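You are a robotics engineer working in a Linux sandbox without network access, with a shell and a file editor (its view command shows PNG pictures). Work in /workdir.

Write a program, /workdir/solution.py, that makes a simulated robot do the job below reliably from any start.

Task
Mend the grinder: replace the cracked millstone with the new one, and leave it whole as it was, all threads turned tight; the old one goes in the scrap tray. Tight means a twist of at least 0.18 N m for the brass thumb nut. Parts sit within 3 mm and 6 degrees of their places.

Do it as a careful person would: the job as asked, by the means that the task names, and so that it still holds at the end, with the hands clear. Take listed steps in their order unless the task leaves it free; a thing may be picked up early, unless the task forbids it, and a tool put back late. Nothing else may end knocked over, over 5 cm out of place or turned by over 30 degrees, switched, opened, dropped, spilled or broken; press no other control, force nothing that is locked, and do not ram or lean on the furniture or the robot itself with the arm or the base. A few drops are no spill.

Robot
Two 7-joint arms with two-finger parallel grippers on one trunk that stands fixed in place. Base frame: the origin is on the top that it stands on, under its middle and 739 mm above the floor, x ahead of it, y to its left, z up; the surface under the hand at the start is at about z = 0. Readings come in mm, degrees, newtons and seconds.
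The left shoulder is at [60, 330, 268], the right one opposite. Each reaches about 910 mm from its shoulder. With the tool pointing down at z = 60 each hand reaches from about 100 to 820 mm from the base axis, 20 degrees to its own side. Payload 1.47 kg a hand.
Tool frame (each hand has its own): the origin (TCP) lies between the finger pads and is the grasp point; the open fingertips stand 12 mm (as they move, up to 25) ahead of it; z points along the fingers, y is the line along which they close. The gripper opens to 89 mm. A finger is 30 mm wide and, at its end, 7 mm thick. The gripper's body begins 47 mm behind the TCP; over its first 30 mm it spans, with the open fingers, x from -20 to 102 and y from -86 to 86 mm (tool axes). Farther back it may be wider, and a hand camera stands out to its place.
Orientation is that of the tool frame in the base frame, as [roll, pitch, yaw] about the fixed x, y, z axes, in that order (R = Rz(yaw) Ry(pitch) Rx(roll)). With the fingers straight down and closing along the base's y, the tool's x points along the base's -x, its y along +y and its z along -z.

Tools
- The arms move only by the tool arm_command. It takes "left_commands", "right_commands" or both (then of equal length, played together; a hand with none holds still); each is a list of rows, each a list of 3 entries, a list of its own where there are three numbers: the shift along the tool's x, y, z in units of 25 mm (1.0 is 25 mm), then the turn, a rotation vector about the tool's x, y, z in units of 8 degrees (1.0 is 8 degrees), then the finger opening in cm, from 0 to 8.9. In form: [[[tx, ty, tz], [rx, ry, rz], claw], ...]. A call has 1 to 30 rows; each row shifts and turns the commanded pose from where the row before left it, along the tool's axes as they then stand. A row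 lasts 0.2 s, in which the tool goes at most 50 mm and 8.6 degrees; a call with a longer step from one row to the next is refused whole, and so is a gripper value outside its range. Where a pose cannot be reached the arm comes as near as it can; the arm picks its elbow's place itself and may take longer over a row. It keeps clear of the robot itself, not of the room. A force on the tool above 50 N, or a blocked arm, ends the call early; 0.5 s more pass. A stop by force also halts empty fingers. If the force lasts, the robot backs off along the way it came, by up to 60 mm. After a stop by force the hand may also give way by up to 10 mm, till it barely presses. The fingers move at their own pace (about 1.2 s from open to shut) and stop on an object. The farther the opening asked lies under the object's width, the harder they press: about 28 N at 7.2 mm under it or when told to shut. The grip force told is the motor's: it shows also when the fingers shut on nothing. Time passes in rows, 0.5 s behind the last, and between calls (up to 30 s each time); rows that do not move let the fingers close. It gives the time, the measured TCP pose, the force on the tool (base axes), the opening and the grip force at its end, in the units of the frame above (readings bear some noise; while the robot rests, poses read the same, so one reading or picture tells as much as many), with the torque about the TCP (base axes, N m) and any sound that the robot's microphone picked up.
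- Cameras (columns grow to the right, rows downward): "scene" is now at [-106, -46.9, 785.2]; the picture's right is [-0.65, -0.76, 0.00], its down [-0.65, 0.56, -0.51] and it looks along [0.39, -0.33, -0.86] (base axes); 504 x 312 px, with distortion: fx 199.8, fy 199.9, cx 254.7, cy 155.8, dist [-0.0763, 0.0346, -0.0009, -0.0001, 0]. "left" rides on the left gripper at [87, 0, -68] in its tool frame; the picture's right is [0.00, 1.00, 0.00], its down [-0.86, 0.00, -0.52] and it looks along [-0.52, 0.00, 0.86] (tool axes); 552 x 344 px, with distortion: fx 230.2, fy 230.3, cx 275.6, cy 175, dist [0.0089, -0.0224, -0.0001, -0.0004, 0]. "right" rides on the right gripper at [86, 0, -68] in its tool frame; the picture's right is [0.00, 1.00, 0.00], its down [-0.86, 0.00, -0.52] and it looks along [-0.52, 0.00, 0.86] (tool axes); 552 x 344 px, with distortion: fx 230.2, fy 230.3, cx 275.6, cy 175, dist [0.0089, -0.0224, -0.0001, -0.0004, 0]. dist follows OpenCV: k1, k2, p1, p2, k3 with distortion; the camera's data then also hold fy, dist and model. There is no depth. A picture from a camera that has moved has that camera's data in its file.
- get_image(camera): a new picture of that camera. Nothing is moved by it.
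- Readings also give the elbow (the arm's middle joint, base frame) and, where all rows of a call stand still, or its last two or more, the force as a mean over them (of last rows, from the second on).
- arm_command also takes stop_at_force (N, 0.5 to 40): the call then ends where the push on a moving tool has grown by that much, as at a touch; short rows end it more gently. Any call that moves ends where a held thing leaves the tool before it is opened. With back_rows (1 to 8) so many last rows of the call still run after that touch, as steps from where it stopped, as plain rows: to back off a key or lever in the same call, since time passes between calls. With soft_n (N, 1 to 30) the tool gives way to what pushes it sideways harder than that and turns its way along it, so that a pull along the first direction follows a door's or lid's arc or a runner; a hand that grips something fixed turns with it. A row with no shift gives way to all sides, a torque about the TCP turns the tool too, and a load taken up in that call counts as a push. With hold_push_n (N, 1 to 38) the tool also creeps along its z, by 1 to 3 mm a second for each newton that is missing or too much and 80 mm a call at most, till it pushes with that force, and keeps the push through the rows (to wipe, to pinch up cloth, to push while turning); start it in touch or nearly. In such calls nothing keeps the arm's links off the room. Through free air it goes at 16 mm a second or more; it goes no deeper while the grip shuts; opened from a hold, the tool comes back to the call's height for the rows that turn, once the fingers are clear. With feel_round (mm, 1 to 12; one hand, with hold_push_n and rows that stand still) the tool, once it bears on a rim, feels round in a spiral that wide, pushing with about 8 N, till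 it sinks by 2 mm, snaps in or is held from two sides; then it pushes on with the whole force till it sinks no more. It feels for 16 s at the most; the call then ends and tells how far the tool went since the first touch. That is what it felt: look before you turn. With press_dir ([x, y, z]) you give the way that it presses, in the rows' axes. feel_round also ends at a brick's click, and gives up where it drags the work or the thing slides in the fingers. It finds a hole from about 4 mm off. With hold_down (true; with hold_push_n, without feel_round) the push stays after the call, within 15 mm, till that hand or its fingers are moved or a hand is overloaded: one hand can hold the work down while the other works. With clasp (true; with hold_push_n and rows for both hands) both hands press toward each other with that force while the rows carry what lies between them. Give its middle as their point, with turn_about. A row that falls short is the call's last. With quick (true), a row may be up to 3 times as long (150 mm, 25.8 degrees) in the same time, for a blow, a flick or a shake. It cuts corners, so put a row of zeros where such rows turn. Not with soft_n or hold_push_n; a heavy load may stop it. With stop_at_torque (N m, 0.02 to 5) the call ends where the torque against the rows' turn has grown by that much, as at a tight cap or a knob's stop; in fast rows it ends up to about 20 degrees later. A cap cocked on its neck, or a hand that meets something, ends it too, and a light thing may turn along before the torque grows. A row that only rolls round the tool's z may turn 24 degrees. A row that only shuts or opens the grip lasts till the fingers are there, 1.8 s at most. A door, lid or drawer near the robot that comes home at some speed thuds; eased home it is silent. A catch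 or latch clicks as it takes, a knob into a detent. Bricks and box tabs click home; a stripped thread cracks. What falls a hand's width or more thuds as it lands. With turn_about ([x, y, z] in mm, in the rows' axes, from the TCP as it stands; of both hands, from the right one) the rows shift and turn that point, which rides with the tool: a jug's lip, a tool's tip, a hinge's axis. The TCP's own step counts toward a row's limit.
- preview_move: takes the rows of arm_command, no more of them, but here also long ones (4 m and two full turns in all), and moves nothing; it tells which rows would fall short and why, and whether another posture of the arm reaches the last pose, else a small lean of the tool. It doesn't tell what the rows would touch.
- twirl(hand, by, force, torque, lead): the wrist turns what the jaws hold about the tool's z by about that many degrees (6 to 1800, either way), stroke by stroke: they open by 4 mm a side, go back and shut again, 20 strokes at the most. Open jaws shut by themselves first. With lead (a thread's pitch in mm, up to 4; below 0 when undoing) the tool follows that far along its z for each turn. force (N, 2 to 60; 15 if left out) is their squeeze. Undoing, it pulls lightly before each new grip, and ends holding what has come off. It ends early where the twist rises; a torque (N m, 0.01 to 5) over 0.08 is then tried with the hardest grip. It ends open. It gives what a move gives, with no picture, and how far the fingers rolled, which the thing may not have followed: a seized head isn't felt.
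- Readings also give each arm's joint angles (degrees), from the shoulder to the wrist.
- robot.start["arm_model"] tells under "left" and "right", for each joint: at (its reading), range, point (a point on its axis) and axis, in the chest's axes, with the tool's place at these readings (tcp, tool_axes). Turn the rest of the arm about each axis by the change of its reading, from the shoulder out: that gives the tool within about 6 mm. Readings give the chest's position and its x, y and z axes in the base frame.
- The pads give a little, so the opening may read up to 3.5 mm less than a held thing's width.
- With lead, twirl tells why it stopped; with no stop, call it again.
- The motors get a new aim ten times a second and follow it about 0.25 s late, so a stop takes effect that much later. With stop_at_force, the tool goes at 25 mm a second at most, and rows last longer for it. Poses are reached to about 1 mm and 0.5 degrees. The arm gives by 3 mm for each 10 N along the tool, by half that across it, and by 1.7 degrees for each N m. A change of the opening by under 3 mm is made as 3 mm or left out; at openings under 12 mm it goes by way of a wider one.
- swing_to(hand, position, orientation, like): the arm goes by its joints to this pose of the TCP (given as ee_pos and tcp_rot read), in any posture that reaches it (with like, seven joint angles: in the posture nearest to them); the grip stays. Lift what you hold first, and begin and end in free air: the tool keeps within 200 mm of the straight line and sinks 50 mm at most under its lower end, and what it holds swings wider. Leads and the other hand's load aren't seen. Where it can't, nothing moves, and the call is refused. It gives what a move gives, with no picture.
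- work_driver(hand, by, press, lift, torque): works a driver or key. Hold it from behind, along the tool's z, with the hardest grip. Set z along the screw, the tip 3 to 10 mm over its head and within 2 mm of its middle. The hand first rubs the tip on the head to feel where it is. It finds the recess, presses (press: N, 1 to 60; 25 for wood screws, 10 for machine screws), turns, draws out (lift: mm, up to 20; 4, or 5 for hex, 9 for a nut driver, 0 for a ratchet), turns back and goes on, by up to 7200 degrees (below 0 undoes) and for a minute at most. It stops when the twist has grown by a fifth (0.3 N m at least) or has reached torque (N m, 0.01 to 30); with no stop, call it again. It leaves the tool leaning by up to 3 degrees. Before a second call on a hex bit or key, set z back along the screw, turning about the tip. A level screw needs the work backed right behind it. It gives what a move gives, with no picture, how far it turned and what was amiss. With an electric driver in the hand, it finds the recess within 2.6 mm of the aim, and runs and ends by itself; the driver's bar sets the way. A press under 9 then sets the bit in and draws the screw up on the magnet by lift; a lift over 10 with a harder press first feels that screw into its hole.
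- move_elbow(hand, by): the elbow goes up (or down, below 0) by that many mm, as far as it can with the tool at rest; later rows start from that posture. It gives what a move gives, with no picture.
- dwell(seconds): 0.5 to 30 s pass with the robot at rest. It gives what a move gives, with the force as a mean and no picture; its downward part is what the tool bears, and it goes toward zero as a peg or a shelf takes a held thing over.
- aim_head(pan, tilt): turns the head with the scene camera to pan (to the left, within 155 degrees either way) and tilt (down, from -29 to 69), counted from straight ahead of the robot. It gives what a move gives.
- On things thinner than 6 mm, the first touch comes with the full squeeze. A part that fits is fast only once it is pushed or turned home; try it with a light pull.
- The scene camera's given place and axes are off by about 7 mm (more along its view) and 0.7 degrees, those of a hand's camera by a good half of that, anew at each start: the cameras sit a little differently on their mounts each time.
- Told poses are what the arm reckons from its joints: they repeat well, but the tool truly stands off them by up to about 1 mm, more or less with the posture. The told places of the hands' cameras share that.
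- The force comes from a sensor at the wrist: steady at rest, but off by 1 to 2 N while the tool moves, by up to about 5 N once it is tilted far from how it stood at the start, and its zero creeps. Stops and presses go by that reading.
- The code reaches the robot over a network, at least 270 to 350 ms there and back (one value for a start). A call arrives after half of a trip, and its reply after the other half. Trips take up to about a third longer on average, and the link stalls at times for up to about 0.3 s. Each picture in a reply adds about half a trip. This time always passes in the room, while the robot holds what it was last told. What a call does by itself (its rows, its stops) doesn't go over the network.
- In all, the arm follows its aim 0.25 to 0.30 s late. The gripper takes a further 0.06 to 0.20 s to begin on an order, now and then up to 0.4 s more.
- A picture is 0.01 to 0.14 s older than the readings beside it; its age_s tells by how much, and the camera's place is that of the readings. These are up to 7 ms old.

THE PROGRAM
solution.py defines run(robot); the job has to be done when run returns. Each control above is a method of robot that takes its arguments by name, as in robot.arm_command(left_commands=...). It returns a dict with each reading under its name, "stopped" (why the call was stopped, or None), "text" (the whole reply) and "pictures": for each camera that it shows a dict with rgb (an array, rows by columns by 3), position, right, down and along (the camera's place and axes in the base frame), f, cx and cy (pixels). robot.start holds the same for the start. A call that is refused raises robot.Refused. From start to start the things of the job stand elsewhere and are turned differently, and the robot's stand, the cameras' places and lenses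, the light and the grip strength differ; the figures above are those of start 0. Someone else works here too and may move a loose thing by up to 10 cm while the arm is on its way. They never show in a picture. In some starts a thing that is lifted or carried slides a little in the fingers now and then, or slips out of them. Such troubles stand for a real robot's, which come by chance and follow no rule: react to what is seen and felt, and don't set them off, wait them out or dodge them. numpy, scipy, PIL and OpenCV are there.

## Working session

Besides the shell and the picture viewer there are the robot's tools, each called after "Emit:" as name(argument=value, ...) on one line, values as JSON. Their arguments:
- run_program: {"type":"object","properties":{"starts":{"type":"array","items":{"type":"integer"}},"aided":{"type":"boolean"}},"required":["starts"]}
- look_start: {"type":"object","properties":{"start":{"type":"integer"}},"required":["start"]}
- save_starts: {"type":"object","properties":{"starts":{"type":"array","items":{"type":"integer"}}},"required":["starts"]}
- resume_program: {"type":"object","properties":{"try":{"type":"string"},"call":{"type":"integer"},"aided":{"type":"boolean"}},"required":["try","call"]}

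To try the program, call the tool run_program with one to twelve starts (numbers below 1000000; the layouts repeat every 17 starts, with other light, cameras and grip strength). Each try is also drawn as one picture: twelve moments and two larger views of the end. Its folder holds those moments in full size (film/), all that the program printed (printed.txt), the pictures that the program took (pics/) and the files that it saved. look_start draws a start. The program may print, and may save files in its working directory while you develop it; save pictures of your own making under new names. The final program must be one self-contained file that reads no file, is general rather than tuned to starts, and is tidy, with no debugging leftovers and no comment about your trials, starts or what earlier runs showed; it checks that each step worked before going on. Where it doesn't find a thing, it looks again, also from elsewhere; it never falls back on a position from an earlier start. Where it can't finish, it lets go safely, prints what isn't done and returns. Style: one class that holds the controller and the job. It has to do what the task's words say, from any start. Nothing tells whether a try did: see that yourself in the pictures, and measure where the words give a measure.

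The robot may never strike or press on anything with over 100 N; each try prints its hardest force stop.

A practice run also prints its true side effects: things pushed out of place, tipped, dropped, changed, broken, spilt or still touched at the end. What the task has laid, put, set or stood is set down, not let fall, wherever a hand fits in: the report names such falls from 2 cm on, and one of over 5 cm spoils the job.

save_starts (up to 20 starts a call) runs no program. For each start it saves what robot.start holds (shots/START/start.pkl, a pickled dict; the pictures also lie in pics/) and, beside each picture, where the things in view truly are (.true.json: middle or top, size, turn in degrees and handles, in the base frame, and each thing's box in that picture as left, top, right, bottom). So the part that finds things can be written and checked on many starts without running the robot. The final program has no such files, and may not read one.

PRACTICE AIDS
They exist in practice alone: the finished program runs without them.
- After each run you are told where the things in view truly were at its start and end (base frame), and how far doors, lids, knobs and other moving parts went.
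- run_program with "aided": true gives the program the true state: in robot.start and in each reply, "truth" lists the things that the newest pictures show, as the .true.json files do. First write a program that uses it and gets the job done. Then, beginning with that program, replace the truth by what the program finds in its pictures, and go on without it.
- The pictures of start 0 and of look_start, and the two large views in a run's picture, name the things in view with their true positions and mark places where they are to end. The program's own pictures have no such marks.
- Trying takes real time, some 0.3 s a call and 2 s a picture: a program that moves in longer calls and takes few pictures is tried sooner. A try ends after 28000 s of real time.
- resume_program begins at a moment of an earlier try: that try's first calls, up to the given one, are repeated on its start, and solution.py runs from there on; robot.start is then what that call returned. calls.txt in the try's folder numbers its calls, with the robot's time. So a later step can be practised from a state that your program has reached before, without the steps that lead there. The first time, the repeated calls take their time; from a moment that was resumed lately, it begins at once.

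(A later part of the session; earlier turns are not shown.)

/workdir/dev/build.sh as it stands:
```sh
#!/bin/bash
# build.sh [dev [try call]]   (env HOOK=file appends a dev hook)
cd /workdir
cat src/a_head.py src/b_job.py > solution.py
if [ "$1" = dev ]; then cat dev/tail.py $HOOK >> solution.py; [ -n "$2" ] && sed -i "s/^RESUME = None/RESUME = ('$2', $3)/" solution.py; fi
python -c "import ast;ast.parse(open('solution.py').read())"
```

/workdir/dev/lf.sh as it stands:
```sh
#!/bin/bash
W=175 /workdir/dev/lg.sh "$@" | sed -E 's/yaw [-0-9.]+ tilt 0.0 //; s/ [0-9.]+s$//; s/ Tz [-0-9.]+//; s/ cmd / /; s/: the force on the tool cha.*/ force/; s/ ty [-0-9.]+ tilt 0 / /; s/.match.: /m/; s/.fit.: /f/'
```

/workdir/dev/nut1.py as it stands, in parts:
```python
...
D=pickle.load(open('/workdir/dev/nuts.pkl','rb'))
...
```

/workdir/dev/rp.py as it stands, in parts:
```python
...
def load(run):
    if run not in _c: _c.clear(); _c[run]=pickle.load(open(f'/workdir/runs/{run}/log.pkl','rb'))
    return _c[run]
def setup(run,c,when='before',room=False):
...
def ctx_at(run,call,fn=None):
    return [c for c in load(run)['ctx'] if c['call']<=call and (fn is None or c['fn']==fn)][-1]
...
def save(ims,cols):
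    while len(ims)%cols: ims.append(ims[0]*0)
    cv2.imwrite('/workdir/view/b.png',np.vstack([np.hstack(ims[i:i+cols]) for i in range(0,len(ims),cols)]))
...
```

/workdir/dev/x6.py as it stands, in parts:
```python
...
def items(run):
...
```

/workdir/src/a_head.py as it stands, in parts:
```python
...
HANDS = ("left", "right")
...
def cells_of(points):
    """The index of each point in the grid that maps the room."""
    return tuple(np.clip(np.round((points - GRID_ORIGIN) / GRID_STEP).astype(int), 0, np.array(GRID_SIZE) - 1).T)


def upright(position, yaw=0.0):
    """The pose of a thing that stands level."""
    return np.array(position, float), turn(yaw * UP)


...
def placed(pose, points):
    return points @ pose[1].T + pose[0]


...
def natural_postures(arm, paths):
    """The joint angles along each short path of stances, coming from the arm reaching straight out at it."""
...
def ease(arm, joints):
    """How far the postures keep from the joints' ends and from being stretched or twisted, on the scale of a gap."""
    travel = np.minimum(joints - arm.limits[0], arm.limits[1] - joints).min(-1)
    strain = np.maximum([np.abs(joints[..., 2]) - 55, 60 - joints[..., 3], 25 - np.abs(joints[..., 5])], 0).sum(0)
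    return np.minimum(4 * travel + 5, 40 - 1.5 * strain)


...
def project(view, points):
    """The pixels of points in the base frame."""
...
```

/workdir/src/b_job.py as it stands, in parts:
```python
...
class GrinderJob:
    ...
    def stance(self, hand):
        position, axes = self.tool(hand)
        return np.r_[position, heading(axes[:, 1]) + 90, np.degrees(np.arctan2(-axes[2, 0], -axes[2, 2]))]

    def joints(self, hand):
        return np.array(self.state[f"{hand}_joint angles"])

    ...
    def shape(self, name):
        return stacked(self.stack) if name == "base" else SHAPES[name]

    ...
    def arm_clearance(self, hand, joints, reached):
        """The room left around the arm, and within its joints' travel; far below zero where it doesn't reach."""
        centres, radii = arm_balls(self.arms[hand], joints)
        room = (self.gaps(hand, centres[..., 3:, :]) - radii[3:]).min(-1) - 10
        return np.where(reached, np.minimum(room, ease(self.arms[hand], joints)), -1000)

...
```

Emit:
run_program(starts=[601,604,606,607,609,65432,612,613,614,615,616,620], aided=true)

```text
start 601: the program ran to its end; ended at 521 s after 231 calls; force stops 0; side effects: none; picture: runs/048_start601/film.png
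truly, at the start (base frame, mm): new millstone middle [275.0, -281.0, 9.0], turned -27.0 degrees; grey runner stone middle [255.0, -130.0, 112.0], turned -90.0 degrees; stone cover middle [255.0, -130.0, 116.0], turned -90.0 degrees; grinder hopper middle [255.0, -130.0, 163.0], turned -90.0 degrees; grinder crank middle [255.0, -168.0, 219.0], turned -90.0 degrees; brass thumb nut middle [255.0, -130.0, 219.0], turned -90.0 degrees; scrap top [257.0, -450.0, 4.0], turned -89.0 degrees; grinder leaflet middle [525.0, -423.0, 133.0], turned -87.0 degrees; grinder base middle [255.0, -130.0, 109.0], turned -90.0 degrees; scrap tray middle [257.0, -450.0, 11.0], turned -89.0 degrees
truly, at the end (base frame, mm): new millstone middle [275.0, -281.0, 9.0], turned -27.0 degrees; stone cover middle [255.0, -130.0, 116.0], turned -90.0 degrees; grinder hopper middle [255.0, -130.0, 163.0], turned -90.0 degrees; grinder crank middle [255.0, -169.0, 216.0], turned -90.0 degrees; brass thumb nut middle [429.0, -81.0, 8.0], turned -153.0 degrees; scrap top [257.0, -450.0, 4.0], turned -89.0 degrees
nut d1:t0/4st d2:t90/6st d3:t90/4st d4:t0/9st
calls 232 time 521.0 cpu 26 tight True #124 right hand didn't get where it should: arm fell short|#210 nut slipped out of fingers

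start 604: the program ran to its end; ended at 575 s after 248 calls; force stops 0; side effects: none; picture: runs/048_start604/film.png
truly, at the start (base frame, mm): new millstone middle [300.0, -195.0, 9.0], turned 137.0 degrees; grey runner stone middle [201.0, -124.0, 112.0], turned -45.0 degrees; stone cover middle [201.0, -124.0, 116.0], turned -45.0 degrees; grinder hopper middle [201.0, -124.0, 163.0], turned -45.0 degrees; grinder crank middle [228.0, -150.0, 219.0], turned -45.0 degrees; brass thumb nut middle [201.0, -124.0, 219.0], turned -45.0 degrees; scrap top [363.0, -355.0, 4.0], turned -147.0 degrees; grinder base middle [201.0, -124.0, 109.0], turned -45.0 degrees
truly, at the end (base frame, mm): new millstone middle [300.0, -195.0, 9.0], turned 137.0 degrees; stone cover middle [202.0, -124.0, 116.0], turned -45.0 degrees; grinder hopper middle [202.0, -124.0, 163.0], turned -45.0 degrees; grinder crank middle [229.0, -151.0, 216.0], turned -45.0 degrees; brass thumb nut middle [220.0, 70.0, 8.0], turned -144.0 degrees; scrap top [363.0, -355.0, 4.0], turned -147.0 degrees
nut d1:t0/7st d2:t0/2st d3:t90/5st d4:t90/11st
calls 249 time 574.7 cpu 29 tight True #152 nut lies other way round|#183 right hand touched something on its way down|#209 right hand touched something on its way down|#215 right hand touched something on its way down

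start 606: the program ran to its end; ended at 580 s after 255 calls; force stops 0; side effects: none; picture: runs/048_start606/film.png
truly, at the start (base frame, mm): new millstone middle [161.0, -21.0, 9.0], turned -91.0 degrees; grey runner stone middle [205.0, 120.0, 112.0], turned -90.0 degrees; stone cover middle [205.0, 120.0, 116.0], turned -90.0 degrees; grinder hopper middle [205.0, 120.0, 163.0], turned -90.0 degrees; grinder crank middle [205.0, 82.0, 219.0], turned -90.0 degrees; brass thumb nut middle [205.0, 120.0, 219.0], turned -90.0 degrees; scrap top [281.0, -206.0, 4.0], turned -94.0 degrees; grinder leaflet middle [537.0, -118.0, 133.0], turned -99.0 degrees
truly, at the end (base frame, mm): new millstone middle [161.0, -21.0, 9.0], turned -91.0 degrees; stone cover middle [205.0, 120.0, 116.0], turned -90.0 degrees; grinder hopper middle [205.0, 120.0, 163.0], turned -90.0 degrees; grinder crank middle [205.0, 81.0, 216.0], turned -90.0 degrees; brass thumb nut middle [374.0, 270.0, 13.0], turned -160.0 degrees; scrap top [281.0, -206.0, 4.0], turned -94.0 degrees; grinder base middle [205.0, 120.0, 109.0], turned -90.0 degrees; grinder leaflet middle [537.0, -118.0, 133.0], turned -99.0 degrees
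Stopped, as the left hand didn't get where it should: there is no free way. Not done: the new millstone isn't on the grinder; the nut isn't on the grinder.
nut d1:t90/8st d2:t0/2st d3:t0
calls 256 time 580.0 cpu 67 tight False #100 right hand touched something on its way down|#107 left hand touched something on its way down|#197 left hand didn't get where it should: there is no free way|#198 left hand didn't get where it should: there is no free way|#214 left hand didn't get where i

start 607: the program ran to its end; ended at 595 s after 254 calls; force stops 0; side effects: none; picture: runs/048_start607/film.png
truly, at the start (base frame, mm): new millstone middle [147.0, 29.0, 9.0], turned 1.0 degrees; grey runner stone middle [155.0, 170.0, 112.0], turned -90.0 degrees; stone cover middle [155.0, 170.0, 116.0], turned -90.0 degrees; grinder hopper middle [155.0, 170.0, 163.0], turned -90.0 degrees; grinder crank middle [155.0, 132.0, 219.0], turned -90.0 degrees; brass thumb nut middle [155.0, 170.0, 219.0], turned -90.0 degrees; scrap top [8.0, -147.0, 4.0], turned -108.0 degrees; grinder leaflet middle [515.0, -77.0, 133.0], turned -91.0 degrees
truly, at the end (base frame, mm): new millstone middle [147.0, 29.0, 9.0], turned 1.0 degrees; stone cover middle [155.0, 170.0, 116.0], turned -90.0 degrees; grinder hopper middle [155.0, 170.0, 163.0], turned -90.0 degrees; grinder crank middle [155.0, 131.0, 216.0], turned -90.0 degrees; brass thumb nut middle [339.0, 251.0, 8.0], turned 7.0 degrees; scrap top [8.0, -147.0, 4.0], turned -108.0 degrees
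nut d1:t0/7st d2:t0/9st d3:t90/4st d4:t0/4st
calls 255 time 594.4 cpu 46 tight True #149 nut?

start 609: the program ran to its end; ended at 428 s after 190 calls; force stops 0; side effects: none; picture: runs/048_start609/film.png
truly, at the start (base frame, mm): new millstone middle [343.0, -182.0, 9.0], turned 113.0 degrees; grey runner stone middle [201.0, -124.0, 112.0], turned -45.0 degrees; stone cover middle [201.0, -124.0, 116.0], turned -45.0 degrees; grinder hopper middle [201.0, -124.0, 163.0], turned -45.0 degrees; grinder crank middle [228.0, -150.0, 219.0], turned -45.0 degrees; brass thumb nut middle [201.0, -124.0, 219.0], turned -45.0 degrees; scrap top [422.0, -416.0, 4.0], turned -21.0 degrees; grinder leaflet middle [551.0, -96.0, 133.0], turned -57.0 degrees; scrap tray middle [422.0, -416.0, 11.0], turned -21.0 degrees; grinder base middle [201.0, -124.0, 109.0], turned -45.0 degrees
truly, at the end (base frame, mm): new millstone middle [343.0, -182.0, 9.0], turned 113.0 degrees; stone cover middle [201.0, -124.0, 116.0], turned -45.0 degrees; grinder hopper middle [201.0, -124.0, 163.0], turned -45.0 degrees; grinder crank middle [229.0, -152.0, 216.0], turned -45.0 degrees; brass thumb nut middle [220.0, 68.0, 8.0], turned 77.0 degrees; scrap top [422.0, -416.0, 4.0], turned -21.0 degrees
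nut d1:t90/7st d2:t0/2st d3:t0/2st d4:t90/4st
calls 191 time 427.9 cpu 29 tight True

start 65432: the program ran to its end; ended at 636 s after 265 calls; force stops 0; side effects: none; picture: runs/048_start65432/film.png
truly, at the start (base frame, mm): new millstone middle [202.0, 16.0, 9.0], turned -159.0 degrees; grey runner stone middle [155.0, 170.0, 112.0], turned -90.0 degrees; stone cover middle [155.0, 170.0, 116.0], turned -90.0 degrees; grinder hopper middle [155.0, 170.0, 163.0], turned -90.0 degrees; grinder crank middle [155.0, 132.0, 219.0], turned -90.0 degrees; brass thumb nut middle [155.0, 170.0, 219.0], turned -90.0 degrees; scrap top [80.0, -170.0, 4.0], turned -85.0 degrees; grinder leaflet middle [500.0, -70.0, 133.0], turned -98.0 degrees
truly, at the end (base frame, mm): new millstone middle [202.0, 16.0, 9.0], turned -159.0 degrees; stone cover middle [155.0, 170.0, 116.0], turned -90.0 degrees; grinder hopper middle [155.0, 170.0, 163.0], turned -90.0 degrees; grinder crank middle [155.0, 131.0, 216.0], turned -90.0 degrees; brass thumb nut middle [402.0, 281.0, 8.0], turned 132.0 degrees; scrap top [80.0, -170.0, 4.0], turned -85.0 degrees
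nut d1:t0/13st d2:t0/2st d3:t0/15st d4:t0/2st
calls 266 time 635.7 cpu 50 tight True #103 nut?|#116 nut slipped out of fingers|#200 nut slipped out of fingers|#213 nut slipped out of fingers

start 612: the program ran to its end; ended at 234 s after 105 calls; force stops 0; side effects: none; picture: runs/048_start612/film.png
truly, at the start (base frame, mm): new millstone middle [309.0, -299.0, 9.0], turned 163.0 degrees; stone cover middle [201.0, -194.0, 116.0], turned -45.0 degrees; grinder hopper middle [201.0, -194.0, 163.0], turned -45.0 degrees; grinder crank middle [228.0, -221.0, 219.0], turned -45.0 degrees; brass thumb nut middle [201.0, -194.0, 219.0], turned -45.0 degrees; scrap top [393.0, -468.0, 4.0], turned 135.0 degrees; grinder base middle [201.0, -194.0, 109.0], turned -45.0 degrees; scrap tray middle [393.0, -468.0, 11.0], turned 135.0 degrees; grinder leaflet middle [614.0, -279.0, 133.0], turned -48.0 degrees
truly, at the end (base frame, mm): new millstone middle [339.0, -80.0, 9.0], turned -138.0 degrees; stone cover middle [201.0, -194.0, 116.0], turned -45.0 degrees; grinder hopper middle [201.0, -194.0, 163.0], turned -45.0 degrees; grinder crank middle [228.0, -221.0, 219.0], turned -45.0 degrees; brass thumb nut middle [201.0, -194.0, 219.0], turned -45.0 degrees; scrap top [393.0, -468.0, 4.0], turned 135.0 degrees
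new millstone d1:t0/2st d2:t0/2st d3:t0/2st d4:t0/2st d5:t0/2st d6:t0/2st
calls 106 time 233.8 cpu 32 tight True

start 613: the program ran to its end; ended at 241 s after 110 calls; force stops 0; side effects: none; picture: runs/048_start613/film.png
truly, at the start (base frame, mm): new millstone middle [279.0, -9.0, 9.0], turned -13.0 degrees; grey runner stone middle [205.0, 120.0, 112.0], turned -90.0 degrees; stone cover middle [205.0, 120.0, 116.0], turned -90.0 degrees; grinder hopper middle [205.0, 120.0, 163.0], turned -90.0 degrees; grinder crank middle [205.0, 82.0, 219.0], turned -90.0 degrees; brass thumb nut middle [205.0, 120.0, 219.0], turned -90.0 degrees; scrap top [186.0, -175.0, 4.0], turned -106.0 degrees; grinder leaflet middle [545.0, -140.0, 133.0], turned -102.0 degrees; scrap tray middle [186.0, -175.0, 11.0], turned -106.0 degrees
truly, at the end (base frame, mm): new millstone middle [307.0, 311.0, 9.0], turned 7.0 degrees; stone cover middle [205.0, 120.0, 116.0], turned -90.0 degrees; grinder hopper middle [205.0, 120.0, 163.0], turned -90.0 degrees; grinder crank middle [205.0, 82.0, 219.0], turned -90.0 degrees; brass thumb nut middle [205.0, 120.0, 219.0], turned -90.0 degrees; scrap top [186.0, -175.0, 4.0], turned -106.0 degrees
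new millstone d1:t0/2st d2:t0/2st d3:t0/2st d4:t0/4st d5:t0/2st d6:t0/2st
calls 111 time 241.3 cpu 32 tight True #64 new?

start 614: the program ran to its end; ended at 252 s after 114 calls; force stops 0; side effects: none; picture: runs/048_start614/film.png
truly, at the start (base frame, mm): new millstone middle [276.0, -345.0, 9.0], turned -131.0 degrees; grey runner stone middle [166.0, -159.0, 112.0], turned -45.0 degrees; stone cover middle [166.0, -159.0, 116.0], turned -45.0 degrees; grinder hopper middle [166.0, -159.0, 163.0], turned -45.0 degrees; grinder crank middle [193.0, -186.0, 219.0], turned -45.0 degrees; brass thumb nut middle [166.0, -159.0, 219.0], turned -45.0 degrees; scrap top [357.0, -482.0, 4.0], turned -43.0 degrees; grinder leaflet middle [591.0, -289.0, 133.0], turned -41.0 degrees; scrap tray middle [357.0, -482.0, 11.0], turned -43.0 degrees
truly, at the end (base frame, mm): new millstone middle [190.0, 42.0, 9.0], turned -118.0 degrees; stone cover middle [166.0, -159.0, 116.0], turned -45.0 degrees; grinder hopper middle [166.0, -159.0, 163.0], turned -45.0 degrees; grinder crank middle [193.0, -186.0, 219.0], turned -45.0 degrees; brass thumb nut middle [166.0, -159.0, 219.0], turned -45.0 degrees; scrap top [357.0, -482.0, 4.0], turned -43.0 degrees
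new millstone d1:t0/2st d2:t0/2st d3:t0/4st d4:t0/2st d5:t0/2st d6:t0/2st
calls 115 time 251.8 cpu 32 tight True #56 new slipped out of fingers

start 615: the program ran to its end; ended at 238 s after 107 calls; force stops 0; side effects: none; picture: runs/048_start615/film.png
truly, at the start (base frame, mm): new millstone middle [375.0, -282.0, 9.0], turned -149.0 degrees; stone cover middle [201.0, -194.0, 116.0], turned -45.0 degrees; grinder hopper middle [201.0, -194.0, 163.0], turned -45.0 degrees; grinder crank middle [228.0, -221.0, 219.0], turned -45.0 degrees; brass thumb nut middle [201.0, -194.0, 219.0], turned -45.0 degrees; scrap top [254.0, -442.0, 4.0], turned 174.0 degrees; grinder leaflet middle [525.0, -161.0, 133.0], turned -44.0 degrees; grinder base middle [201.0, -194.0, 109.0], turned -45.0 degrees; scrap tray middle [254.0, -442.0, 11.0], turned 174.0 degrees
truly, at the end (base frame, mm): new millstone middle [219.0, 9.0, 9.0], turned -66.0 degrees; stone cover middle [201.0, -194.0, 116.0], turned -45.0 degrees; grinder hopper middle [201.0, -194.0, 163.0], turned -45.0 degrees; grinder crank middle [228.0, -221.0, 219.0], turned -45.0 degrees; brass thumb nut middle [201.0, -194.0, 219.0], turned -45.0 degrees; scrap top [254.0, -442.0, 4.0], turned 174.0 degrees
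new millstone d1:t0/2st d2:t18/3st d3:t0/2st d4:t0/2st d5:t0/2st d6:t0/2st
calls 108 time 237.5 cpu 32 tight True

start 616: the program ran to its end; ended at 256 s after 117 calls; force stops 0; side effects: none; picture: runs/048_start616/film.png
truly, at the start (base frame, mm): new millstone middle [424.0, -214.0, 9.0], turned 140.0 degrees; grey runner stone middle [201.0, -124.0, 112.0], turned -45.0 degrees; stone cover middle [201.0, -124.0, 116.0], turned -45.0 degrees; grinder hopper middle [201.0, -124.0, 163.0], turned -45.0 degrees; grinder crank middle [228.0, -150.0, 219.0], turned -45.0 degrees; brass thumb nut middle [201.0, -124.0, 219.0], turned -45.0 degrees; scrap top [302.0, -368.0, 4.0], turned -38.0 degrees; scrap tray middle [302.0, -368.0, 11.0], turned -38.0 degrees; grinder base middle [201.0, -124.0, 109.0], turned -45.0 degrees
truly, at the end (base frame, mm): new millstone middle [311.0, 71.0, 9.0], turned -169.0 degrees; stone cover middle [201.0, -124.0, 116.0], turned -45.0 degrees; grinder hopper middle [201.0, -124.0, 163.0], turned -45.0 degrees; grinder crank middle [228.0, -150.0, 219.0], turned -45.0 degrees; brass thumb nut middle [201.0, -124.0, 219.0], turned -45.0 degrees; scrap top [302.0, -368.0, 4.0], turned -38.0 degrees
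new millstone d1:t0/2st d2:t0/2st d3:t0/2st d4:t0/4st d5:t18/3st d6:t0/2st
calls 118 time 256.1 cpu 32 tight True #69 new slipped out of fingers

start 620: the program ran to its end; ended at 225 s after 102 calls; force stops 0; side effects: none; picture: runs/048_start620/film.png
truly, at the start (base frame, mm): new millstone middle [424.0, 77.0, 9.0], turned 84.0 degrees; grey runner stone middle [265.0, 131.0, 112.0], turned 45.0 degrees; stone cover middle [265.0, 131.0, 116.0], turned 45.0 degrees; grinder hopper middle [265.0, 131.0, 163.0], turned 45.0 degrees; grinder crank middle [292.0, 157.0, 219.0], turned 45.0 degrees; brass thumb nut middle [265.0, 131.0, 219.0], turned 45.0 degrees; scrap top [528.0, 283.0, 4.0], turned 66.0 degrees; grinder leaflet middle [350.0, 543.0, 133.0], turned 60.0 degrees; grinder base middle [265.0, 131.0, 109.0], turned 45.0 degrees
truly, at the end (base frame, mm): new millstone middle [399.0, 12.0, 9.0], turned 66.0 degrees; stone cover middle [265.0, 131.0, 116.0], turned 45.0 degrees; grinder hopper middle [265.0, 131.0, 163.0], turned 45.0 degrees; grinder crank middle [292.0, 157.0, 219.0], turned 45.0 degrees; brass thumb nut middle [265.0, 131.0, 219.0], turned 45.0 degrees; scrap top [528.0, 283.0, 4.0], turned 66.0 degrees
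new millstone d1:t0/2st d2:t0/2st d3:t0/2st d4:t0/2st d5:t0/2st d6:t0/2st
calls 103 time 225.2 cpu 30 tight True
```

```bash
cd /workdir && dev/build.sh; dev/lf.sh 048_start606 176 222 | grep -v "n=1 \|choose_grip" | cut -c1-170 | head -75; echo; dev/lf.sh 048_start604 176 218 | grep -v "n=1 \|choose_grip" | cut -c1-150 | head -60
```

```text
 #176 426s move_elbow l by=200 [475. 222.8 86.8] [-14.5 -52. -0.1] F [0.4 -0.1 -0.6] op 28.0 
 left hand out of reach, approached as far as the arm can: row 1
 = locate_load nut at [490.1 220.3 83.1] yaw 75.9 tilt 90.2 ERR [-0.5 1.2 -0.9] ty -104.0 tilt 90 {'s': 0.74, 'f': 0.65} off [6.7 -0. 14.9] lean -52.0
 #178 429s l n=2 saf=8 [475.4 222.6 56.9] [-14.4 -52.1 -0.1] F [0.3 0. -0.6] op 28.0 
 #179 433s l n=29 saf=2 [475.6 221.7 27. ] [-14.4 -52.1 -0.1] F [0.4 0. 0.3] op 28.0 STOP row 15 : force
 #181 438s l n=14 saf=12 [474.8 222.4 97.1] [-14.4 -52.1 -0.1] F [0.4 -0.1 -0.2] op 41.2 
 = locate nut at [499.4 228.6 13.6] yaw -69.3 tilt 90.0 ERR [-1.3 1.9 0.6] ty -160.0 tilt 90 {'s': 0.87, 'f': 0.7}
> pick nut 
 = grip left [502.9 219.3 27.3 20.7 0. ] 40 21
 = grip left [502.9 219.3 27.3 20.7 0. ] 40 21
 #183 442s l n=11 [503. 216.8 97.4] [20.9 0.2 0.3] F [0.4 0.1 -0.1] op 47.3 
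 #184 444s move_elbow l by=200 [503.5 217.7 96.9] [20.9 0.1 0.2] F [0.3 0.1 -0.3] op 47.3 
 left hand out of reach, approached as far as the arm can: row 1
 = locate nut at [499.2 228.6 13.6] yaw -71.4 tilt 90.0 ERR [-0.4 2.3 0.6] ty -160.0 tilt 90 {'s': 0.82, 'f': 0.81}
 #186 448s l n=15 saf=4.0 [502.7 217.7 26.6] [18.7 -0. -0.3] F [0.5 0.3 -0.3] op 47.3 
 = locate nut at [500.2 228.5 13.6] yaw -70.3 tilt 90.0 ERR [0.5 1.9 0.6] ty -160.0 tilt 90 {'s': 0.85, 'f': 0.63}
 #189 455s l n=15 saf=12 [503.3 217.6 97.7] [18.8 0.1 0.2] F [0.4 0.1 -1.1] op 16.0 
> park nut
 > set_down 7.605457738266381 nut
 #190 457s l n=7 [399.7 179.1 96.7] [7.6 -0.1 -0. ] F [0.7 0.1 -0.8] op 16.0 
 #191 458s move_elbow l by=200 [400. 179. 96.6] [7.6 -0. 0.1] F [0.6 0.1 -0.7] op 16.0 
 left hand out of reach, approached as far as the arm can: row 1
 = locate_load nut at [399.2 190.5 83. ] yaw -100.8 tilt 89.6 ERR [-0.2 3.6 0. ] ty -172.0 tilt 90 {'s': 0.57, 'f': 0.18} off [1.1 -10. 13.6] lean 16.6
 #193 462s l n=2 saf=8 [400.1 178.6 56.5] [7.5 0. 0.1] F [0.5 0.2 -0.8] op 16.0 
 #194 466s l n=29 saf=2 [400.9 178.4 26.8] [7.6 -0. 0.1] F [0.5 0.1 0. ] op 16.0 STOP row 17 : force
 #196 471s l n=15 saf=12 [400.7 178.4 97.7] [7.6 -0.1 0.1] F [0.5 0.1 -0.4] op 40.3 
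 = locate nut at [399.1 188.8 13.6] yaw -84.1 tilt 90.0 ERR [-1.6 3.1 0.6] ty -172.0 tilt 90 {'s': 0.8, 'f': 0.81}
> pick nut 
 = grip left [400.2 178.9 31.4 -84.1 28. ] 11 12
 = grip left [400.2 178.9 31.4 -84.1 28. ] 11 12
 !! pick LookupError("the left hand didn't get where it should: there is no free way") 
> back_off 
> pick nut 
 = grip left [400.5 175.5 31.3 95.9 -38. ] 19 11
 = grip left [400.5 175.5 31.3 95.9 -38. ] 19 11
 !! pick LookupError("the left hand didn't get where it should: there is no free way") 
> back_off 
> pick nut 
 = grip left [400.2 178.9 27.3 5.9 0. ] 39 21
 = grip left [400.2 178.9 27.3 5.9 0. ] 39 21
 #200 479s l n=3 [401. 178. 96.9] [5.9 -0.1 0.2] F [0.3 0.1 -0.3] op 46.5 
 #201 480s move_elbow l by=200 [401.1 177.6 97. ] [5.9 -0.1 0.2] F [0.3 0.2 -0.4] op 46.5 
 left hand out of reach, approached as far as the arm can: row 1
 = locate nut at [399.9 188.6 13.6] yaw -83.4 tilt 90.0 ERR [-0.9 2.7 0.6] ty -172.0 tilt 90 {'s': 0.81, 'f': 0.81}
 #203 485s l n=15 saf=4.0 [400.5 177.2 26.9] [6.4 0.5 0.1] F [0.5 -0.1 -0.3] op 46.5 
 = locate nut at [399.9 188.3 13.6] yaw -83.2 tilt 90.0 ERR [-0.8 2.5 0.6] ty -172.0 tilt 90 {'s': 0.85, 'f': 0.64}
 #206 491s l n=14 saf=12 [401.1 176.9 96.9] [6.4 0.4 0.1] F [0.4 0.1 -1.2] op 16.0 
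> park nut
 > set_down 20.819639982254678 nut
 #207 497s l n=5 [372.6 268.9 98. ] [21. 0.1 -0.3] F [0.5 0.1 -0.9] op 16.0 
 #208 498s move_elbow l by=200 [373. 268.6 98. ] [21. 0.1 -0.3] F [0.6 -0.1 -0.9] op 16.0 
 left hand out of reach, approached as far as the arm can: row 1
 = locate_load nut at [369.5 279.9 84.4] yaw 95.4 tilt 90.4 ERR [-0.3 3.8 0.4] ty -159.0 tilt 90 {'s': 0.52, 'f': 0.16} off [0.7 -10. 13.9] lean -15.0
 #210 501s l n=3 saf=8 [373.8 269.3 57. ] [21. 0.3 0.2] F [0.1 0. -0.9] op 16.0 
 #211 505s l n=29 saf=2 [373.3 269.3 27.1] [20.5 0.1 -0.3] F [0.5 -0.1 0.1] op 16.0 STOP row 16 : force
 #213 510s l n=15 saf=12 [373.3 269.2 98. ] [20.5 -0.2 0.4] F [0.4 0.1 -0.4] op 40.3 
 = locate nut at [370. 279.1 13.6] yaw -71.2 tilt 90.0 ERR [-0.8 1.9 0.6] ty -160.0 tilt 90 {'s': 0.81, 'f': 0.81}
> pick nut 
 = grip left [373.2 269.6 31.4 -71.2 28. ] 40 21
 = grip left [373.2 269.6 31.4 -71.2 28. ] 40 21
 !! pick LookupError("the left hand didn't get where it should: there is no free way") 
> back_off 
> pick nut 
 = grip right [374.4 266.3 31.3 108.8 -38. ] 40 10
 = grip right [374.4 266.3 31.3 108.8 -38. ] 40 10
 !! pick LookupError("the left hand didn't get where it should: there is no free way") 
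> back_off 
> pick nut 
 = grip right [374.4 266.3 31.3 108.8 -38. ] 40 10
 = grip right [374.4 266.3 31.3 108.8 -38. ] 40 10
 !! pick LookupError("the left hand didn't get where it should: there is no free way") 
> back_off 
> pick nut 
 = grip right [374.4 266.3 31.3 108.8 -38. ] 40 10
 = grip right [374.4 266.3 31.3 108.8 -38. ] 40 10

#177 394s r n=8 [279.4 39.9 82.9] [59.3 44. 0.1] F [0.7 0.8 -1.7] op 25.9 
DROP [269.8 23.3 62.9]
> regain 
 > seek nut 
 #179 399s r n=13 [259.7 6.1 269.4] [59.8 -18.7 -0.2] F [0.2 0.1 0.3] op 88.9 
 = find nut at [267.8 -57.7 13.6] yaw 168.0 tilt 90.0 ERR [0.3 -4.5 0.6] ty -104.0 tilt 90 {'s': 0.88}
> pick nut 
 = grip right [261. -41.4 31.3 438. 38. ] -1 -6
 = grip right [261. -41.4 31.3 438. 38. ] -1 -6
 = grip right [261. -41.4 31.3 438. 38. ] -1 -6
 #181 404s r n=11 [262.3 -39.5 101.8] [77.8 37.7 0.2] F [0.6 0.6 -0.7] op 46.8 
 = locate nut at [268.3 -55.3 13.6] yaw 168.4 tilt 90.0 ERR [1.2 -4.3 0.6] ty -104.0 tilt 90 {'s': 0.83, 'f': 0.71}
 #183 408s r n=16 saf=4.0 [261.1 -39.3 34.8] [78.5 38.1 -0. ] F [1.2 1. -0.8] op 46.8 STOP row 16  force
 !! pick LookupError('the right hand touched something on its way down') 
> back_off 
 #185 413s r n=14 saf=12 [261. -39.5 101. ] [78.5 38.1 -0. ] F [0.6 0.6 -1. ] op 46.8 
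> regain 
 > seek new millstone 
 #186 417s r n=14 [302.1 -218.4 270. ] [100.1 -19.3 0.2] F [-0.1 -0.2 0.2] op 88.6 
 #187 419s move_elbow r by=200 [302.1 -218. 269.8] [100.1 -19.1 0. ] F [0.1 -0.1 0.4] op 88.6 
 right hand out of reach, approached as far as the arm can: row 1
 = find new millstone at [301. -195. 0.] ERR [-0.2 -1. 0. ] {'s': 1.0}
> pick nut 
 = grip left [260.7 -42.5 27.3 438.4 0. ] -1 -13
 = grip left [260.7 -42.5 27.3 438.4 0. ] -1 -13
 = grip left [260.7 -42.5 27.3 438.4 0. ] -1 -13
 #189 427s r n=23 [322. -474.8 601.2] [-28.4 -31.2 -0.1] F [0.6 0.6 -0.3] op 88.6 
 #190 431s l n=18 [259.3 -44.9 97.2] [78.5 -0. -0. ] F [0. 0.1 0.1] op 47.2 
 = locate nut at [268.4 -54.8 13.6] yaw 167.1 tilt 90.0 ERR [1.9 -4.3 0.6] ty -104.0 tilt 90 {'s': 0.73, 'f': 0.63}
 #192 436s l n=15 saf=4.0 [261.4 -42.1 27.3] [76.9 0.1 -0.1] F [0.2 0.5 -0.1] op 47.2 
 = locate nut at [267.4 -54.7 13.6] yaw 165.8 tilt 90.0 ERR [2.1 -3.3 0.6] ty -104.0 tilt 90 {'s': 0.73, 'f': 0.56}
 #195 442s l n=14 saf=12 [261.3 -42.6 97. ] [76.8 0.1 -0. ] F [0.4 0.2 -1.1] op 15.8 
> park nut
 > set_down 85.75886161714185 nut
 #196 444s l n=7 [301.5 51.9 97.6] [85.9 -0.1 -0. ] F [0. 0. -0.7] op 15.8 
 = locate_load nut at [309.6 41.6 84.3] yaw -175.1 tilt 90.2 ERR [3.4 -0.4 1.2] ty -94.0 tilt 90 {'s': 0.37, 'f': 0.39} off [-10.8 8. 14. ] lean -5.9
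 #198 447s l n=3 saf=8 [302.8 50.3 57.4] [85.9 -0.1 -0. ] F [0.3 0.1 -0.7] op 15.8 
 #199 451s l n=29 saf=2 [302.3 49.2 27.6] [85.8 -0.1 0.1] F [0.3 0.2 -0.1] op 15.8 STOP row 16 : force
 #201 456s l n=14 saf=12 [302.1 49.4 97.6] [85.8 -0.1 0.1] F [0.5 0.1 -0.4] op 40.3 
 = locate nut at [313.9 38.1 13.6] yaw 174.5 tilt 90.0 ERR [2.1 -3.8 0.6] ty -94.0 tilt 90 {'s': 0.71, 'f': 0.71}
> pick nut 
 = grip right [303.9 39.1 31.4 174.5 28. ] 40 20
 = grip right [303.9 39.1 31.4 174.5 28. ] 40 20
 #203 461s l n=17 [359.8 317.7 599.6] [-3. -31.3 0.2] F [0.5 -0.1 -0.5] op 40.3 
 #204 467s r n=18 [332.6 -263.2 600.6] [73. -1.6 0.1] F [0. 0.2 0.3] op 47.2 
 #205 471s r n=18 [301.5 40.8 102.1] [174.7 27.9 0. ] F [0.6 0.3 0.2] op 47.2 
 = locate nut at [293.6 37.2 13.6] yaw -4.5 tilt 90.0 ERR [0.4 0.4 0.6] ty -94.0 tilt 90 {'s': 0.67, 'f': 0.68}
> pick nut 
 = grip right [303.6 36.5 31.4 -4.5 28. ] 17 17
 = grip right [303.6 36.5 31.4 -4.5 28. ] 17 17
 #207 479s r n=29 [304.5 35.3 101.4] [-4.8 28.1 -0.1] F [-0.1 0.1 -0.1] op 47.2 
 = locate nut at [295.6 36.8 13.6] yaw -3.9 tilt 90.0 ERR [1.6 -0.6 0.6] ty -94.0 tilt 90 {'s': 0.87, 'f': 0.77}
 #209 482s r n=15 saf=4.0 [305. 37.3 58.4] [-3.6 28.2 -0.1] F [0. 0.1 0.2] op 47.2 STOP row 12 : the arm was blocked; the com
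 !! pick LookupError('the right hand touched something on its way down') 
> back_off 
 #211 486s r n=9 saf=12 [305.3 37.4 101.5] [-3.7 28.1 -0.2] F [0. 0.1 -0.1] op 47.2 
> pick nut 
 = grip right [309. 35.9 31.3 176.1 -38. ] 12 6
 = grip right [309. 35.9 31.3 176.1 -38. ] 12 6
 #212 490s r n=17 [306.7 36.9 240.8] [86.6 -4.8 0.1] F [0. 0.1 0.1] op 47.2 
```

```bash
cd /workdir && export OMP_NUM_THREADS=1 OPENBLAS_NUM_THREADS=1 && cat > dev/z33.py <<'E'
exec(open('/workdir/dev/rp.py').read().split("if __name__")[0])
run,a,b=sys.argv[1],int(sys.argv[2]),int(sys.argv[3]); c=ctx_at(run,a); j,v,r=setup(run,c,'after',room=True); L=load(run)['log']; j.held=None
for n in range(a,b+1):
    k=L[n][1]
    if L[n][0]=='get_image' or isinstance(L[n][2],str): continue
    h=k.get('hand') or ('left' if 'left_commands' in k else 'right')
    if L[n][0]=='arm_command' and (len(k[h+'_commands'])<3 or k.get('stop_at_force')) and not L[n][2]['stopped']: continue
    j.state.update({k:x for k,x in L[n][2].items() if k!='pictures'}); st=j.stance(h); q=j.joints(h); nat=natural_postures(j.arms[h],st[None,None])[0][0,0]
    t=[l for l in L[n][2]['text'].split('\n') if 'leant' in l or 'keep' in l or 'reach' in l]
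    print(n,L[n][0][:4],h[0],st.round().astype(int),q.round().astype(int),nat.round().astype(int),'e%.0f c%.0f'%(ease(j.arms[h],q),j.arm_clearance(h,q[None,None],np.array([[True]]))[0,0]),*[x[:70] for x in t])
E
python dev/z33.py 048_start606 150 214; python dev/z33.py 048_start604 203 218;  python dev/z33.py 048_start601 116 130
```

```text
151 arm_ l [364 203 270 -20 -19] [ 46 -48 -18 153 -21  56  20] [ 22 -46   1 154   0  53   3] e40 c40
152 move l [364 203 271 -20 -19] [ 38 -46 -12 153 -14  54  14] [ 22 -46   1 153   0  53   3] e40 c40 left hand out of reach, approached as far as the arm can: row 1
154 arm_ l [347 292  96 -10   0] [ 30 -24 -24 163 -16  40  10] [  8 -22   0 163   0  39  -2] e40 c40
160 arm_ l [400 190  97 -22   0] [ 41  -7 -19 148  -4  38   3] [ 22  -7   0 148   0  38   0] e40 c40
162 arm_ l [400 191 100 -22  45] [ 40  29 -20 105   7  92  -7] [ 22  27   0 105   0  92   0] e40 c32
164 arm_ l [363 205 270 -20 -19] [ 39 -47 -13 153 -15  55  16] [ 22 -46   1 154   0  53   3] e40 c40
166 arm_ l [327 209  97   0   0] [ 37 -22 -13 162  -8  40  30] [ 21 -22   4 162   3  40  22] e40 c40
168 arm_ l [330 207 101  18  38] [ 35   6 -24 135  20  75  17] [ 17   6  -6 135  19  75  19] e40 c40
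175 arm_ l [475 225  87 -14 -52] [-32  29  50 166  15 -60 -25] [ 15  19  -1 167  -1 -58   0] e40 c38
176 move l [475 224  87 -15 -52] [-13  22  29 167   8 -58 -12] [ 16  19  -2 167  -1 -58   1] e40 c40 left hand out of reach, approached as far as the arm can: row 1
179 arm_ l [475 223  27 -14 -52] [ -9  41  24 160   6 -71 -17] [ 14  37   0 161   0 -70   0] e40 c38
183 arm_ l [503 218  98  21   0] [ -12   40   41   93  151  -58 -122] [ 12   9   2 130   0  42  35] e40 c40
184 move l [503 219  97  21   0] [  -6   38   30   92  158  -56 -128] [ 12   9   2 130   0  41  35] e40 c40 left hand out of reach, approached as far as the arm can: row 1
190 arm_ l [399 181  97   8   0] [  -5   23   37  115  162  -47 -130] [ 20  -6   4 148   1  38  31] e40 c40
191 move l [400 181  97   8   0] [  -5   23   37  115  161  -47 -130] [ 20  -6   4 148   1  38  31] e40 c40 left hand out of reach, approached as far as the arm can: row 1
194 arm_ l [400 180  27   8   0] [   0   31   32  117  154  -39 -123] [ 20   6   3 149  -1  24  32] e40 c40
200 arm_ l [401 180  97   6   0] [  -7   24   40  115  160  -48 -130] [ 20  -6   4 147   1  38  29] e40 c40
201 move l [401 179  97   6   0] [  11   20   16  114  172  -46 -143] [ 20  -6   4 147   1  38  29] e-1 c-1 left hand out of reach, approached as far as the arm can: row 1
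207 arm_ l [372 270  98  21   0] [ -17   13   33  127  170  -43 -137] [  6 -16   5 158   2  39  30] e10 c10
208 move l [373 270  98  21   0] [ -17   13   33  127  170  -43 -137] [  6 -16   5 158   2  39  30] e11 c11 left hand out of reach, approached as far as the arm can: row 1
211 arm_ l [373 271  27  20   0] [ -12   22   29  129  160  -33 -128] [  6  -2   5 160   1  22  31] e40 c40
203 arm_ l [360 319 600  -3 -31] [ 28 -41  -9  98 -14  92  12] [  2 -39   0  98   0  90  -1] e40 c40
204 arm_ r [ 333 -263  600   73   -2] [ -8 -13  14  62   6 130 -64] [ 25 -12  -8  62  -1 129 -57] e40 c40
205 arm_ r [302  41 102 175  28] [ 11   6  55 139 -53  41 -67] [ 65   3   0 139 -47  37 -71] e40 c40
207 arm_ r [305  35 101  -5  28] [ 13  21  36 118  12  63  46] [ 48  17  -3 117  24  66  37] e40 c31
209 arm_ r [305  37  58  -4  28] [ 15  27  34 118   9  58  46] [ 48  23  -2 117  25  62  34] e40 c23 the right forearm leant on something, up to 26 N
212 arm_ r [307  37 241  87  -5] [ 16 -11  37 125  11  60 -39] [ 60  -9  -5 125   2  59 -32] e40 c40
213 arm_ r [309  36 101 176 -38] [  19   26   26  110   18   73 -140] [  70   28  -32  108   39   83 -156] e40 c12
215 arm_ r [316  43  88 176 -36] [  20   28   26  110   16   70 -140] [  68   29  -28  107   38   80 -155] e40 c8 the right forearm leant on something, up to 57 N
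218 arm_ r [361 113 240  86  -5] [ 34  10  23 105  -2  62 -30] [ 57   9  -2 105   3  62 -33] e40 c40
116 arm_ r [279  39 115  59  44] [ 59  37   0  87   0 100   0] [ 59  37   0  87   0 100   0] e40 c40
118 arm_ r [260   7 269  60 -19] [ 58 -31   1 145   1  47  -2] [ 59 -31   0 145   0  47  -1] e40 c40
120 arm_ r [ 334 -456  599  -25  -31] [ 13 -42 -13  97 -21  95  19] [-25 -39   0  98   0  90   0] e40 c40
121 arm_ l [171  57 101 264  28] [ 69   0   7 139 -11  68 -15] [ 72   0   3 140 -11  68 -15] e40 c40
123 arm_ l [333 450 599  23 -31] [ 20 -43 -14  97 -25  97  22] [-24 -39   0  98   0  91   0] e40 c40
124 arm_ r [176  56  98  84  28] [ 65  20  11 113  -8  76  -4] [ 75  19   1 113  -5  75  -7] e40 c40
127 arm_ r [176  59 101  84  28] [ 65  20  12 112  -8  76  -4] [ 75  20   1 112  -5  76  -7] e40 c40
```

```bash
cd /workdir && export OMP_NUM_THREADS=1 OPENBLAS_NUM_THREADS=1 && cat > dev/z34.py <<'E'
exec(open('/workdir/dev/rp.py').read().split("if __name__")[0])
import glob
for d in sorted(sum([glob.glob('/workdir/runs/'+a+'*') for a in sys.argv[1:]],[])):
    run=d.split('/')[-1]; L=load(run)['log']; T=[(n,l) for n,e in enumerate(L) if isinstance(e[2],dict) for l in e[2].get('text','').split('\n') if 'leant' in l]
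    J=np.array([e[2][h+'_joint angles'] for e in L if isinstance(e[2],dict) and 'left_opening' in e[2] for h in HANDS])
    print(run[1:3]+'.'+run[9:],'J5 %.0f'%np.abs(J[:,4]).max(),*[f'#{n} {l[4:]}' for n,l in T],end=' | ')
E
python dev/z34.py 038 039 047 048; cat > dev/z35.py <<'E'
exec(open('/workdir/dev/rp.py').read().split("if __name__")[0])
run=sys.argv[1]; D=load(run); c=[x for x in D['ctx'] if x['fn']=='find'][2]; j,v,r=setup(run,c,'after',room=True); t=D['ctx'][-1]['truth']['grinder leaflet']; P=upright(np.r_[t['centre'][:2],0],t['yaw'])
print(t); H=((j.room.gaps<0).sum(-1)*10)
for y in range(130,-131,-20): print('%4d'%y,*['%3d'%H[cells_of(placed(P,np.array([x,y,0.])))[:2]] for x in range(-250,251,20)])
ims=[]
for v in j.room.views:
    im=np.zeros((344,552,3),np.uint8); a=v.rgb[...,::-1].astype(np.uint8); im[:a.shape[0],:a.shape[1]]=a
    for x in(-210,210):
        for y in(-96,0,96):
            for z in(0,265): cv2.circle(im,tuple(project(v,placed(P,np.array([x,y,z],float))).round().astype(int).tolist()),2,(0,255,255) if z else (255,255,0),-1)
    ims.append(im)
save(ims,3)
E
python dev/z35.py 048_start604
```

```text
38.306 J5 28 | 38.307 J5 36 | 38.308 J5 56 | 38.309 J5 52 | 38.310 J5 38 | 38.311 J5 36 | 38.315 J5 42 | 38.318 J5 68 | 38.319 J5 32 | 38.320 J5 56 | 38.321 J5 32 | 38.322 J5 59 | 39.327 J5 37 | 39.329 J5 30 | 39.330 J5 45 | 39.331 J5 76 | 39.333 J5 41 | 39.334 J5 83 | 39.335 J5 52 | 39.346 J5 28 | 39.347 J5 40 | 39.348 J5 84 | 39.350 J5 40 | 39.351 J5 78 | 47.600 J5 74 | 47.601 J5 62 | 47.602 J5 57 #107 right forearm leant on something, up to 8 N | 47.603 J5 58 | 47.604 J5 81 #118 right forearm leant on something, up to 7 N #202 right forearm leant on something, up to 31 N #203 right forearm leant on something, up to 6 N | 47.605 J5 146 #163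 right forearm leant on something, up to 6 N | 47.606 J5 45 | 47.607 J5 119 | 47.608 J5 41 | 47.609 J5 148 | 47.610 J5 55 | 47.65432 J5 171 | 48.601 J5 72 | 48.604 J5 82 #209 right forearm leant on something, up to 26 N #215 right forearm leant on something, up to 57 N #216 right forearm leant on something, up to 14 N #217 right forearm leant on something, up to 5 N | 48.606 J5 172 | 48.607 J5 113 | 48.609 J5 150 | 48.612 J5 15 | 48.613 J5 21 | 48.614 J5 20 | 48.615 J5 36 | 48.616 J5 21 | 48.620 J5 22 | 48.65432 J5 136 | {'name': 'grinder leaflet', 'centre': [578.0, -200.0, 133.0], 'size': [420.0, 193.0, 265.0], 'yaw': -33.0, 'tilt': 0, 'foot_top_z': [0.0, 265.0]}
 130   0   0   0   0   0   0   0   0   0   0   0   0   0   0   0   0   0   0   0   0   0   0   0   0   0   0
 110   0   0   0   0   0   0   0   0   0   0   0   0   0   0   0   0   0   0   0   0   0   0   0   0   0   0
  90   0   0   0   0   0   0   0   0  30   0   0  40   0   0   0   0   0   0   0  50  80  50  30  10   0   0
  70   0   0  80  70  80  80  70 220 220 210 220 220 230 240 230 230 220 150 120  90  80  60  30  10   0   0
  50   0   0   0 110 140 260 260 260 260 260 260 260 260 260 260 270 260 210 140 110  80  50  40  10   0   0
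  30   0   0 170 240 250 250 250 250 240 240 240 240 250 240 250 250 240 250 190 180 110  60  40  10   0   0
  10   0   0 210 210 210 220 210 210 220 220 220 210 210 210 210 220 210 210 220 210 160 100  80  20   0   0
 -10   0   0 180 180 180 180 180 180 180 180 180 190 180 190 190 170 170 180 170 180 180 180 130  70   0   0
 -30   0   0 150 150 160 160 160 150 150 150 150 160 150 150 160 150 150 160 140 150 150 140 150 130  70   0
 -50   0   0   0 110 120 120 130 130 130 130 130 120 120 120 120 120 120 130 120 120 130 120 110  80  10   0
 -70   0   0   0  70  90  80  90 100  90  90 100  90 100 100  90  90  90  90  90  90  90  90  90  70  10   0
 -90   0   0   0  50  60  60  70  60  60  60  60  60  60  70  60  60  70  60  50  60  50  60  40  20   0   0
-110   0   0   0   0   0   0   0   0   0   0   0   0   0   0   0   0   0   0   0   0   0   0   0   0   0   0
-130   0   0   0   0   0   0   0   0   0   0   0   0   0   0   0   0   0   0   0   0   0   0   0   0   0   0
```

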